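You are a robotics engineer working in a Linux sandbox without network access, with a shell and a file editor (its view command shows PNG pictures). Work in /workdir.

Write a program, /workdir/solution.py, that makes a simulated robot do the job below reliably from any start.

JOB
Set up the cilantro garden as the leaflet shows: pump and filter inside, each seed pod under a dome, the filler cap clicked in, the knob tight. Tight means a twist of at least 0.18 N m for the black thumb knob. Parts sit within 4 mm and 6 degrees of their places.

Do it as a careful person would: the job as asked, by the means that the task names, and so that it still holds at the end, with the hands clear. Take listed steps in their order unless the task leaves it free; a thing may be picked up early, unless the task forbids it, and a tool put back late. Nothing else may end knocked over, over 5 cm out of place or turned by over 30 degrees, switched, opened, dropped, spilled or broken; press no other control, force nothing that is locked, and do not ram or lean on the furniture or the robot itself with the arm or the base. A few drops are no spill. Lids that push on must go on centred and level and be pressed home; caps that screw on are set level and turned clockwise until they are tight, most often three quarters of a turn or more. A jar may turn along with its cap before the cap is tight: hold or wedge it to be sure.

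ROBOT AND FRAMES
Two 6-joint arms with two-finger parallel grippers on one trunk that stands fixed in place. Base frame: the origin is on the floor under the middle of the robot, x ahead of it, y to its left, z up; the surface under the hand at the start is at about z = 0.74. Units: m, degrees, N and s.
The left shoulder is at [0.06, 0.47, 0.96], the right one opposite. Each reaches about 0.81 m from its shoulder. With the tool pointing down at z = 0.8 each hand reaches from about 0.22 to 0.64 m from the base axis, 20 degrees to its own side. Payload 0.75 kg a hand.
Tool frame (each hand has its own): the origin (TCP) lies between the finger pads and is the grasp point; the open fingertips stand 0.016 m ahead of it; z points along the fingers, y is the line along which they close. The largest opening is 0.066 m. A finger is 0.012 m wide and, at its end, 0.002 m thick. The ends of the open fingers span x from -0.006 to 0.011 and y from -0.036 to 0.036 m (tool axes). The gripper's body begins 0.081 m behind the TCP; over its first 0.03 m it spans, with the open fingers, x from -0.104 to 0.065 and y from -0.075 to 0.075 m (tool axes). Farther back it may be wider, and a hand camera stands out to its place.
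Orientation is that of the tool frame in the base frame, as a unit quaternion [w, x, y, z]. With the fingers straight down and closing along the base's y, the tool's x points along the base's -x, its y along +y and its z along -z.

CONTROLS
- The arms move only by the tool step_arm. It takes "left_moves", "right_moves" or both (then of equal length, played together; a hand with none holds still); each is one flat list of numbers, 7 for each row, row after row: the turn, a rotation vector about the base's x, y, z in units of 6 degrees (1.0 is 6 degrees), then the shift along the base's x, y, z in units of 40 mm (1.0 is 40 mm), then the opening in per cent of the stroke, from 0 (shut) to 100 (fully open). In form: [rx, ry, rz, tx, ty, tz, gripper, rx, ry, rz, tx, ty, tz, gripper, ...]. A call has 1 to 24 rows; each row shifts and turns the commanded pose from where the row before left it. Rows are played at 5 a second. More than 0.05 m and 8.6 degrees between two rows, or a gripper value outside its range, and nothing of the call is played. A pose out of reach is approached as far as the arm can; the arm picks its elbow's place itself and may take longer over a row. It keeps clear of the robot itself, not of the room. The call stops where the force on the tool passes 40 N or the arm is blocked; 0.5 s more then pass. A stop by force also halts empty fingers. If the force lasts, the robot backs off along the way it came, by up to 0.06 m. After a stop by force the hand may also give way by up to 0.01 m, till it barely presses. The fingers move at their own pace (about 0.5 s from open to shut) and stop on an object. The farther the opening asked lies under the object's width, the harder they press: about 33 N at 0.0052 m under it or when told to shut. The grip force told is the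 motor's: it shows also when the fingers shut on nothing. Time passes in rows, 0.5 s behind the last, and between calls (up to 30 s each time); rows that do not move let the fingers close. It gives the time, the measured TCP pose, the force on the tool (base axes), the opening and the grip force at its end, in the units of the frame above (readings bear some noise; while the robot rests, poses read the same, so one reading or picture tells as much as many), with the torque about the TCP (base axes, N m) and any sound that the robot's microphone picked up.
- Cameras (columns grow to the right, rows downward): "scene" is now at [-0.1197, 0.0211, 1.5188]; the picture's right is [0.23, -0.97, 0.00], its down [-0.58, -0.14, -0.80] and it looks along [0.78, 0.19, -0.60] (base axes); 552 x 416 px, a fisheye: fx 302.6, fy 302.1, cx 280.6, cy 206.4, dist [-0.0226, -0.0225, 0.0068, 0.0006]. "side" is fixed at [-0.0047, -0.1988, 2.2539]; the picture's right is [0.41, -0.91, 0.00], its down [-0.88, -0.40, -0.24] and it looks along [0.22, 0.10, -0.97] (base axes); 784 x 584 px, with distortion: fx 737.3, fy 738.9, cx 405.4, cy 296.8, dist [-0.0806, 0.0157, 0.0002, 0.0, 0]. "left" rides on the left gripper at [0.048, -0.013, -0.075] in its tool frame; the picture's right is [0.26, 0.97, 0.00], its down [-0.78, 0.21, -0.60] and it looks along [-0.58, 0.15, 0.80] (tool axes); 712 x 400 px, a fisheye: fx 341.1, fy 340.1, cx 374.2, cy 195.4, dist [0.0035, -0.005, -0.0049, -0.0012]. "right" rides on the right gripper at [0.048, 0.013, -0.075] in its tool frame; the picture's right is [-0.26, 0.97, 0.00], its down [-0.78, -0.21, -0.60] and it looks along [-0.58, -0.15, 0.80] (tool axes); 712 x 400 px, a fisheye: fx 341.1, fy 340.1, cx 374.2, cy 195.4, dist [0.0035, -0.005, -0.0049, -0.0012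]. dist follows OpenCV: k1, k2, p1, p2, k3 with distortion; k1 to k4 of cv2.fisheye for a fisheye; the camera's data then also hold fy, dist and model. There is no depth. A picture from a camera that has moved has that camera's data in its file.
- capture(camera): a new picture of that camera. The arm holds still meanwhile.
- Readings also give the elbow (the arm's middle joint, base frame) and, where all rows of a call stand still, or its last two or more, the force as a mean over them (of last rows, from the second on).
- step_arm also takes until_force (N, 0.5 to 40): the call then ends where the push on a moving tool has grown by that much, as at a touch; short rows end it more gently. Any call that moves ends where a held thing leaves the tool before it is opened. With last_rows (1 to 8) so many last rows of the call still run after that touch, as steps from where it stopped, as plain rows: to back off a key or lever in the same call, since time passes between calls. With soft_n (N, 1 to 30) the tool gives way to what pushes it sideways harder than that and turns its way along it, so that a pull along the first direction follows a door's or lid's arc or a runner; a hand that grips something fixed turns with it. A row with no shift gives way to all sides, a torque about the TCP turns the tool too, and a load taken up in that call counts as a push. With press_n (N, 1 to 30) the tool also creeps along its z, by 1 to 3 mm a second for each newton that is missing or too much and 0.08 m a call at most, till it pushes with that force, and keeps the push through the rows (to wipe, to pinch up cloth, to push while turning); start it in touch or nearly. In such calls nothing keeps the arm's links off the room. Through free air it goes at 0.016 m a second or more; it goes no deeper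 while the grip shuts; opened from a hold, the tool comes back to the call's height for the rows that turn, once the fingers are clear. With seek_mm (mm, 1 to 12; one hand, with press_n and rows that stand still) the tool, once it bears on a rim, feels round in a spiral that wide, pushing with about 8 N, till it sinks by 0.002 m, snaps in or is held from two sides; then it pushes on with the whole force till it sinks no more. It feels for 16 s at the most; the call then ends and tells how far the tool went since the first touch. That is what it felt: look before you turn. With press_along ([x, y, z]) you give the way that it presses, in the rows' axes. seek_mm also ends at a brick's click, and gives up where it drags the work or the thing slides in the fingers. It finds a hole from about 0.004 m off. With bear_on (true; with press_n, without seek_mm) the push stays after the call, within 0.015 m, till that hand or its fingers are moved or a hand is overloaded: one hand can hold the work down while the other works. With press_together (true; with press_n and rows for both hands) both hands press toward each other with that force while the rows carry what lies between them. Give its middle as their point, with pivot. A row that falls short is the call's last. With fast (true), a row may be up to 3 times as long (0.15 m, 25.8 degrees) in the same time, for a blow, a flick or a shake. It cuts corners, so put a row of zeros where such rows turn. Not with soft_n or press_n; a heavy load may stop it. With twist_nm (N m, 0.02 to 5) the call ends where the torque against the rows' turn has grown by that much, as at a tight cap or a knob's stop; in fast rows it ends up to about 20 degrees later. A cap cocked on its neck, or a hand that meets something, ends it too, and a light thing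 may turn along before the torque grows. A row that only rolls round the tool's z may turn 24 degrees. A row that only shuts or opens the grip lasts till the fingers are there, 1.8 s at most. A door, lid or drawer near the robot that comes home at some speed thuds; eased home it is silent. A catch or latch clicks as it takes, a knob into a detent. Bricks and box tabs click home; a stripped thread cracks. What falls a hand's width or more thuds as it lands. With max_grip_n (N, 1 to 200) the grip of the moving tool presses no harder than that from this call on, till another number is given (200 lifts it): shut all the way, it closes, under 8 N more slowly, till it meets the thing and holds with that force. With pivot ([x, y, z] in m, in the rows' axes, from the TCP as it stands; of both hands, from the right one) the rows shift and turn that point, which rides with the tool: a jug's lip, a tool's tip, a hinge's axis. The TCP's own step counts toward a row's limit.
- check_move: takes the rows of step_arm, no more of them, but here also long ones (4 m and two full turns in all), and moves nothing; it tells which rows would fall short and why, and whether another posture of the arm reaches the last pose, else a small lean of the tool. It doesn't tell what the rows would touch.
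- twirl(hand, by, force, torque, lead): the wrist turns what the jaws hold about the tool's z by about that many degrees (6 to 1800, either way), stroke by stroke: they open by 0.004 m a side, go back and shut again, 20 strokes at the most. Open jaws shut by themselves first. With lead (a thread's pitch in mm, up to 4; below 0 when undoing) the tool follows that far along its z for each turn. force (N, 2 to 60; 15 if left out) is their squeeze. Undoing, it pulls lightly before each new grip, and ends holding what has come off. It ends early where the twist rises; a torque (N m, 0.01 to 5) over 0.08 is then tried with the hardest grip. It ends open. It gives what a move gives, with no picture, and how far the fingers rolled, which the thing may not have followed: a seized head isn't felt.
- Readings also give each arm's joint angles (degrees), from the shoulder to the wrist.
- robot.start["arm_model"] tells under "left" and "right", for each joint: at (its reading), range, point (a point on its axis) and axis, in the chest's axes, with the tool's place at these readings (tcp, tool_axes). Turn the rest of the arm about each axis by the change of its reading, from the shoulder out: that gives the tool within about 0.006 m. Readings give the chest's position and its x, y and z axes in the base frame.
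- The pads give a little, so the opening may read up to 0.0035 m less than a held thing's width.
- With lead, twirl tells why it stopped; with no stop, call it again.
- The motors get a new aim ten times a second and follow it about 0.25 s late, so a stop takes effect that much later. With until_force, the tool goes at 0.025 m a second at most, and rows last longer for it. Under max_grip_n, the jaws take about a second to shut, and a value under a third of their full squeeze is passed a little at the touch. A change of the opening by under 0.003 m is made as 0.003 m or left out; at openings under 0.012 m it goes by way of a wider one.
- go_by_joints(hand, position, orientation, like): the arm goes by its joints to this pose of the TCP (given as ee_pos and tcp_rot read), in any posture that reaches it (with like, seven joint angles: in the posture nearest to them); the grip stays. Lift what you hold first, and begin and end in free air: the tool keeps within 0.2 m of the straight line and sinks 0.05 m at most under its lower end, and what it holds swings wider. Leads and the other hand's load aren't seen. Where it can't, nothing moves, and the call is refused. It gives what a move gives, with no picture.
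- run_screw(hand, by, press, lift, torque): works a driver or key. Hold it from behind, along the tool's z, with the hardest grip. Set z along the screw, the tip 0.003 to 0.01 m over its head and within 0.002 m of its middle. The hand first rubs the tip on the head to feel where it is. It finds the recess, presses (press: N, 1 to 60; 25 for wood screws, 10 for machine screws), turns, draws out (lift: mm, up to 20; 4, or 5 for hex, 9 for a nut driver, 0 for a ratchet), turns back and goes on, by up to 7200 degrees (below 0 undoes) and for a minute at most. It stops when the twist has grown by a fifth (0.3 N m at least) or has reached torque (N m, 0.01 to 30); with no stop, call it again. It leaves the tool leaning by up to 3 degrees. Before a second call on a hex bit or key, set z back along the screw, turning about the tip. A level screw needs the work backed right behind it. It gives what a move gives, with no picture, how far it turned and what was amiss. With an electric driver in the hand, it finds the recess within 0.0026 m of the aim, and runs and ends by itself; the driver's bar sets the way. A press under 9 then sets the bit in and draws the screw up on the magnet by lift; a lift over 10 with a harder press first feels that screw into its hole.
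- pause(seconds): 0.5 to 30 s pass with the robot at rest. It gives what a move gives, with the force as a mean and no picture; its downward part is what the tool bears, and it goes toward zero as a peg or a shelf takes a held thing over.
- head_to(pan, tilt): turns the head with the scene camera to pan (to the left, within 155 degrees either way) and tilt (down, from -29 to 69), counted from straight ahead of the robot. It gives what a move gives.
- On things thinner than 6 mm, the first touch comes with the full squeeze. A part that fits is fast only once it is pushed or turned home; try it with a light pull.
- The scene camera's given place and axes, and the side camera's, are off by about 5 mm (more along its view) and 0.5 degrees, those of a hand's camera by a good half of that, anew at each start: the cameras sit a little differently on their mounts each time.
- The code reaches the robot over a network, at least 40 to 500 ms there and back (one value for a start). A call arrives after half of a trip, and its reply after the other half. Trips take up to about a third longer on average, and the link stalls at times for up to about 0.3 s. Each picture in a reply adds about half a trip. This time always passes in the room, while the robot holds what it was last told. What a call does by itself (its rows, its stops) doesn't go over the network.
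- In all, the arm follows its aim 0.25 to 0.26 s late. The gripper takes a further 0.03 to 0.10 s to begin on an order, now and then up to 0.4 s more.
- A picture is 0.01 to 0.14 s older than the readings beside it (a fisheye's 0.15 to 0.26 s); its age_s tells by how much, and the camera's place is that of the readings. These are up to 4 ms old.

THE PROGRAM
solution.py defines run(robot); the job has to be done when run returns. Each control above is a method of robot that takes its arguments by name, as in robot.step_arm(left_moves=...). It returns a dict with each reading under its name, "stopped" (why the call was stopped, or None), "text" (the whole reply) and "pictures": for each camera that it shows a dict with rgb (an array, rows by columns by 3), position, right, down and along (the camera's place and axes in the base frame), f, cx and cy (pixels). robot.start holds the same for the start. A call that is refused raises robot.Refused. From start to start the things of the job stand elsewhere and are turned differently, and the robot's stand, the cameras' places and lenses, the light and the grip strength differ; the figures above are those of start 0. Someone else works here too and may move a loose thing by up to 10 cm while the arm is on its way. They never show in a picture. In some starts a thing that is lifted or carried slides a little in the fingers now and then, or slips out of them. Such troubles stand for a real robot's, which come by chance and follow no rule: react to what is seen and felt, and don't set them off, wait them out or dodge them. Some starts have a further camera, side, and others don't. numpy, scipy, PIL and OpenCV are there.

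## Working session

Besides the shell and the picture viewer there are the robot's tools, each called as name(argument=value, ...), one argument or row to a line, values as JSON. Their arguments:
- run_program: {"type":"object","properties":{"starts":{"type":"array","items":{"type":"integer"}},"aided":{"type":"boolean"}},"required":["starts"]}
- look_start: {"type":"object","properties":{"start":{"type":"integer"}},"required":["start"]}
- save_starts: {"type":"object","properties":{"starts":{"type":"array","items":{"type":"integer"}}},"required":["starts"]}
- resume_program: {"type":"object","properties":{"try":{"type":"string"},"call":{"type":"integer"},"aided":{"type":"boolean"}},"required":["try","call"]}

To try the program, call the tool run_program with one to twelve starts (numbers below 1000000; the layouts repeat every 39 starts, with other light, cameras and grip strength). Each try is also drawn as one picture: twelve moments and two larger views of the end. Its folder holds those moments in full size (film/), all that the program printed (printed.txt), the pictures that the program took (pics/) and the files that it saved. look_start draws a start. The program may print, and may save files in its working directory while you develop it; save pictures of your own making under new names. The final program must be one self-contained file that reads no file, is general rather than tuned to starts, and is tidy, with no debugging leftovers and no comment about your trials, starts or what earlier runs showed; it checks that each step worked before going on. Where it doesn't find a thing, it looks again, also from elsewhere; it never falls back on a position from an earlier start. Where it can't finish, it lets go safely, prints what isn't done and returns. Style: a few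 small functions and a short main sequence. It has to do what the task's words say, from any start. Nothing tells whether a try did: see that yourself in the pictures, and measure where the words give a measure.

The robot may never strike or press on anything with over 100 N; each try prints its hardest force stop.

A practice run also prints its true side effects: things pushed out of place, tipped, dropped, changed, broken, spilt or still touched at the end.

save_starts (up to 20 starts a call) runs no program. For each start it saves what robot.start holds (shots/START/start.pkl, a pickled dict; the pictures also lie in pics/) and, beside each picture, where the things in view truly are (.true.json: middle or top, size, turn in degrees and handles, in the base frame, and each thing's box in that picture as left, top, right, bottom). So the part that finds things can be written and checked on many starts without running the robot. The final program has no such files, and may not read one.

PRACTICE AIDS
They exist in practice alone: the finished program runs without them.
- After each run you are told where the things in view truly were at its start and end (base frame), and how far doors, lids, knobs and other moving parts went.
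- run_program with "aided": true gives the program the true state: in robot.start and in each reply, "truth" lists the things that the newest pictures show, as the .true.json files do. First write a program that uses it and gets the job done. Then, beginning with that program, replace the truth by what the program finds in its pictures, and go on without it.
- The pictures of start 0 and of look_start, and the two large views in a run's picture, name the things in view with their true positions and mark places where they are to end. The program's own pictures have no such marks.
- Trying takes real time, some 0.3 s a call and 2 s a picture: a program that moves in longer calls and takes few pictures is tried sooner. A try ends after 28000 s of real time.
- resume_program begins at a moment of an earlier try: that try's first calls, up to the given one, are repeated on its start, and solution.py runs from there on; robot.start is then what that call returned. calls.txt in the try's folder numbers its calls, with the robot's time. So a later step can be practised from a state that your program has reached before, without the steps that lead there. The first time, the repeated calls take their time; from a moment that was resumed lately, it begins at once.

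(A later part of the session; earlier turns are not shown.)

```bash
cd /workdir; . ~/.env; python - <<'E'
from PIL import Image, ImageDraw
import glob, os, numpy as np
fs=[f for f in sorted(glob.glob('runs/044_start106/pics/*.png')) if 200<=int(os.path.basename(f).split('_')[0])<=340]
print(len(fs))
W,H=474,266
sheet=Image.new('RGB',(W*4,H*((len(fs)+3)//4)))
for i,f in enumerate(fs):
    im=Image.open(f).convert('RGB').resize((W,H)); im=Image.fromarray((255*(np.asarray(im)/255.)**0.7).astype('uint8'))
    ImageDraw.Draw(im).text((5,5),os.path.basename(f),fill=(255,255,0)); sheet.paste(im,((i%4)*W,(i//4)*H))
sheet.save('tmp/pump106.png')
E
```

```text
18
```

View /workdir/tmp/pump106.png

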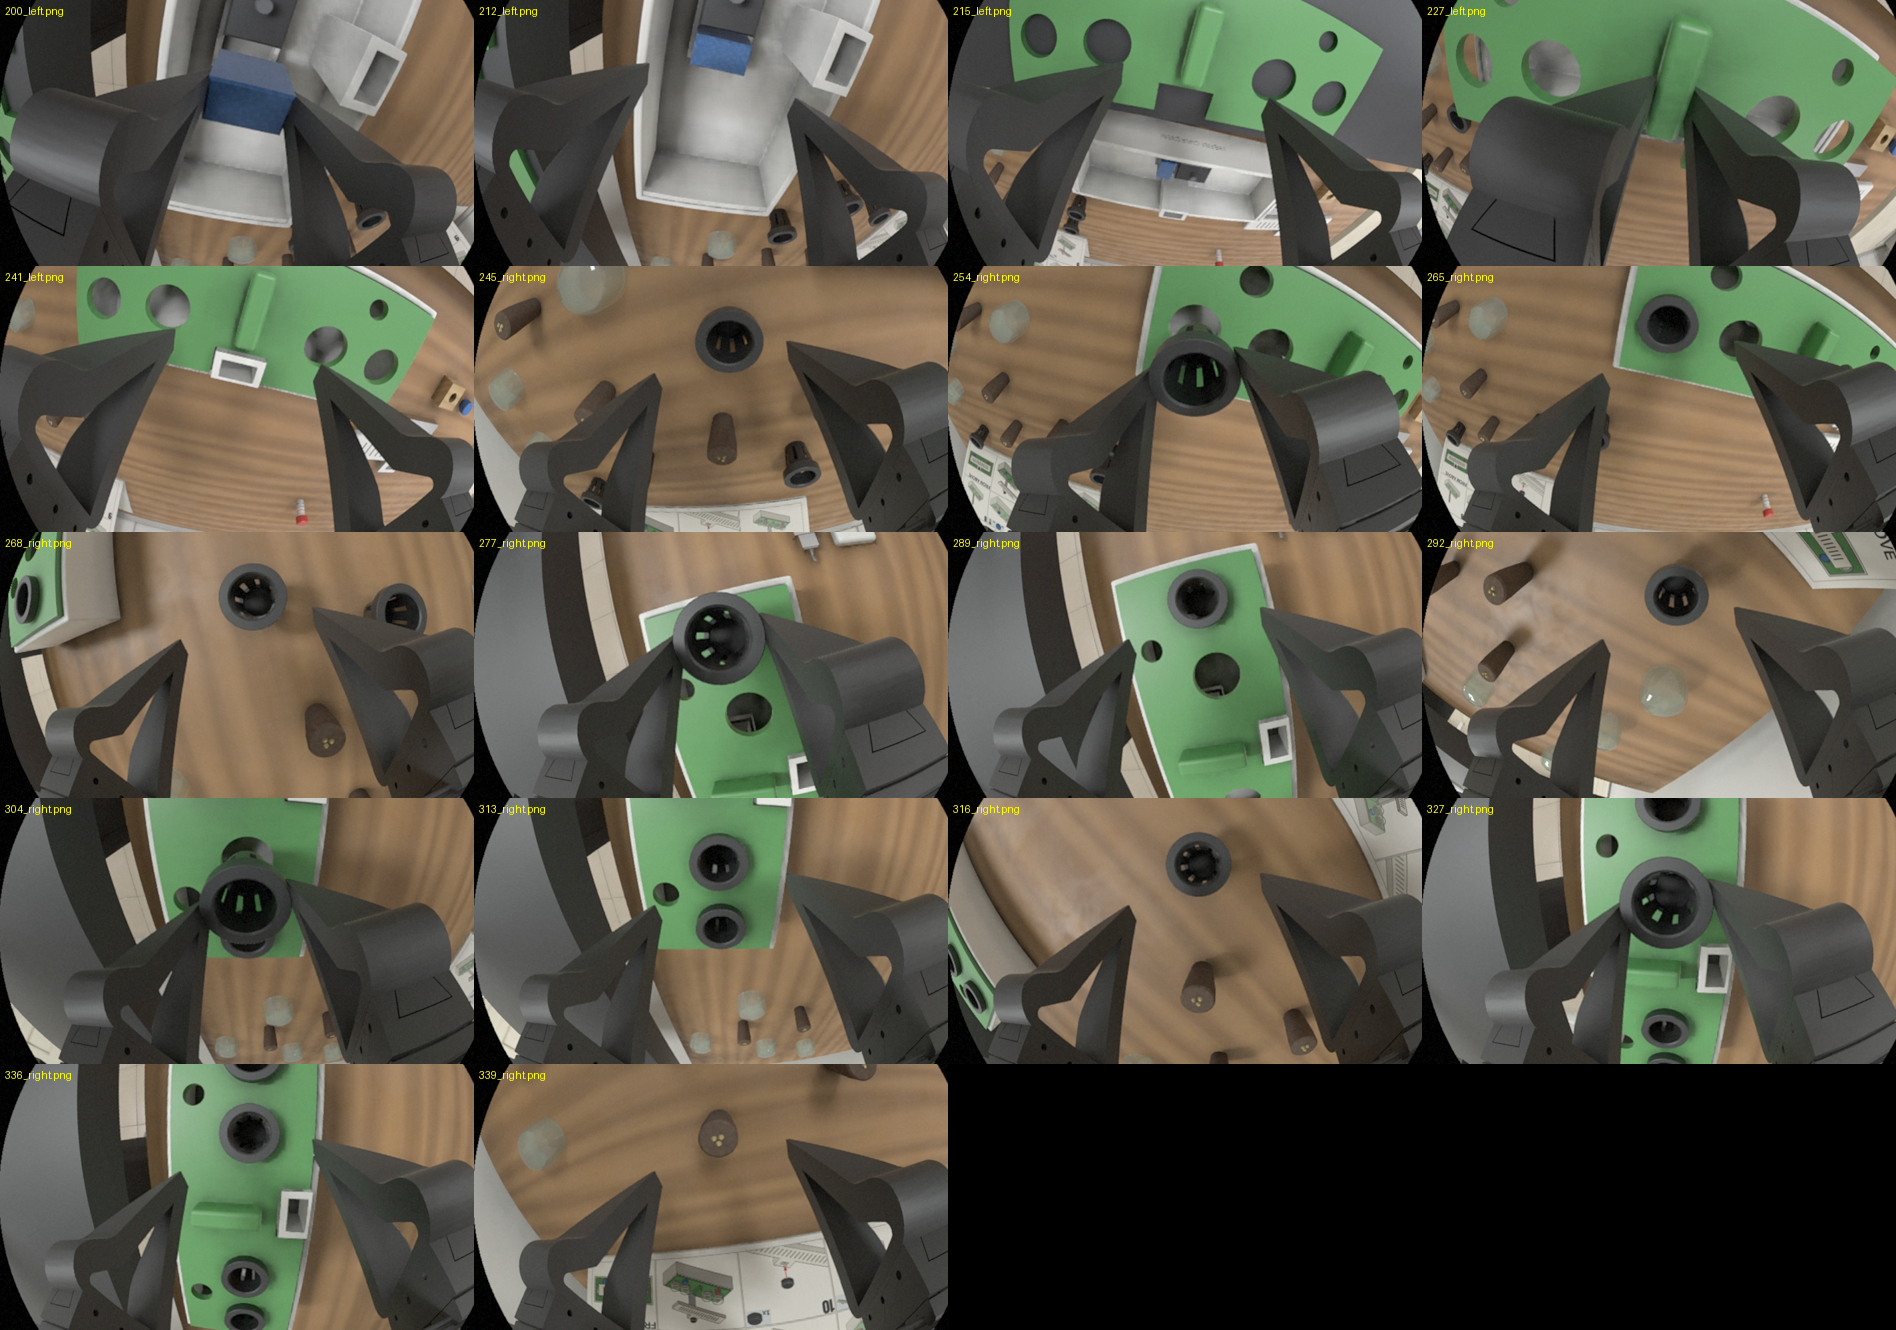

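```bash
cd /workdir; . ~/.env; python -m py_compile solution.py && echo compiles; grep -n -E "open\(|pickle|truth|DBG|imwrite|\.save\(|np\.load|^import|^from" solution.py; grep -n -E "^(TWIST|WRIST_FRICTION)|TWIST," solution.py; sed -n '1473,1497p;1546,1557p;1795,1839p' solution.py; for s in 78 83 88 93 98 103 106 107 113 115; do cmp -s solution.py runs/044_start$s/solution.py && echo -n "$s same: "; tr '\n' '|' < runs/044_start$s/printed.txt; echo; done
```

```text
compiles
2:import itertools
4:import cv2
5:import numpy as np
6:from numpy.linalg import inv, norm
1012:PITCH, TWIST, WRIST_FRICTION = 0.0008, 0.18, 0.1
def tighten(world):
    """Takes the knob anew, squarely, and turns it on in small steps till the wrist feels more than the twist asked."""
    knob = world.of(KNOB)[0]
    _, arm, tool, width = best_grasp(world, knob, knob.pose, at_home=True)
    if arm is None:
        raise Trouble("the knob is out of reach")
    tool = spin(2, arm.joints(knob.pose @ tool)[5] + 60) @ tool @ pose((-0.0025, 0, 0))
    travel(world, arm, backed(knob.pose @ tool, HOVER))
    arm.anchor()
    seen, most = grasp(world, knob, arm, tool, width), 0
    arm.shift((0, 0, -0.004))
    for _ in range(12):
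        if most < TWIST + WRIST_FRICTION + 0.07:
            arm.roll(2.9, 3)
            most = max(most, arm.torque())
    world.tight = most > TWIST + WRIST_FRICTION + 0.025
    if most < WRIST_FRICTION + 0.08:
        run_down(arm, (seen @ tool)[2, 3], 0.001)
    else:
        arm.roll(-1.5, 3)
    arm.shift((0, 0, 0.004))
    release(arm, width)
    if not world.tight:
        raise Trouble("the knob is not tight yet")

    thing, arm, tool, width = choose(world, kind, base.pose @ raised(home, kind.drop))
    pick(world, thing, arm, tool, width)
    arm.clicked = False
    insert(world, arm, base, home)
    if kind is KNOB:
        run_down(arm, (arm.hand() @ arm.held)[2, 3] + 0.0205, 0.0045)
    let_go(world, arm)
    thing.pose, thing.home = base.pose @ home, home
    if kind is CAP and not arm.clicked:
        press(arm, thing, 30)
    if kind is not KNOB:
        check_seat(world, arm, thing, base)
    return [(kind, home) for kind in STEPS for home in kind.homes if not any(thing.home is home for thing in world.things)]


def assemble(world):
    troubles = []
    for _ in range(60):
        try:
            if troubles:
                recover(world, troubles[-1])
            if not jobs(world):
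                return tighten(world)
            if world.of(DECK) and world.of(DECK)[0].home is None:
                bring_tank(world)
            install(world, *jobs(world)[0])
            troubles = []
        except (Trouble, world.robot.Refused) as trouble:
            print("Trouble:", trouble)
            troubles.append(getattr(trouble, "thing", None))
            if len(troubles) > 6:
                raise


def withdraw(world):
    """Lays down what the hands hold and takes them clear."""
    for arm in world.arms:
        try:
            if arm.load:
                unload(world, arm)
            if not arm.parked:
                park(world, arm)
        except Exception as trouble:
            print(f"The {arm.side} hand is not clear:", trouble)


def run(robot):
    world = World(robot)
    try:
        survey(world)
        search(world, [])
        assemble(world)
    except Exception as trouble:
        print("Stopped:", trouble)
    withdraw(world)
    left = [kind.name for kind, _ in jobs(world)] + ["tightening the knob"] * (not world.tight)
    print("Not done: " + ", ".join(left) if left else "The garden is set up.")
78 same: Trouble: the knob is not tight yet|The garden is set up.|
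83 same: Trouble: the fingers missed the dome|The garden is set up.|
88 same: The garden is set up.|
93 same: The garden is set up.|
98 same: Trouble: the pod is not where it was|Trouble: the lamp had to be drawn nearer|The garden is set up.|
103 same: The garden is set up.|
106 same: Trouble: the knob is not tight yet|The garden is set up.|
107 same: Trouble: the pump slipped out of the fingers|The garden is set up.|
113 same: Trouble: the pod is not where it was|Trouble: the lamp had to be drawn nearer|The garden is set up.|
115 same: Trouble: the lamp had to be drawn nearer|The garden is set up.|
```

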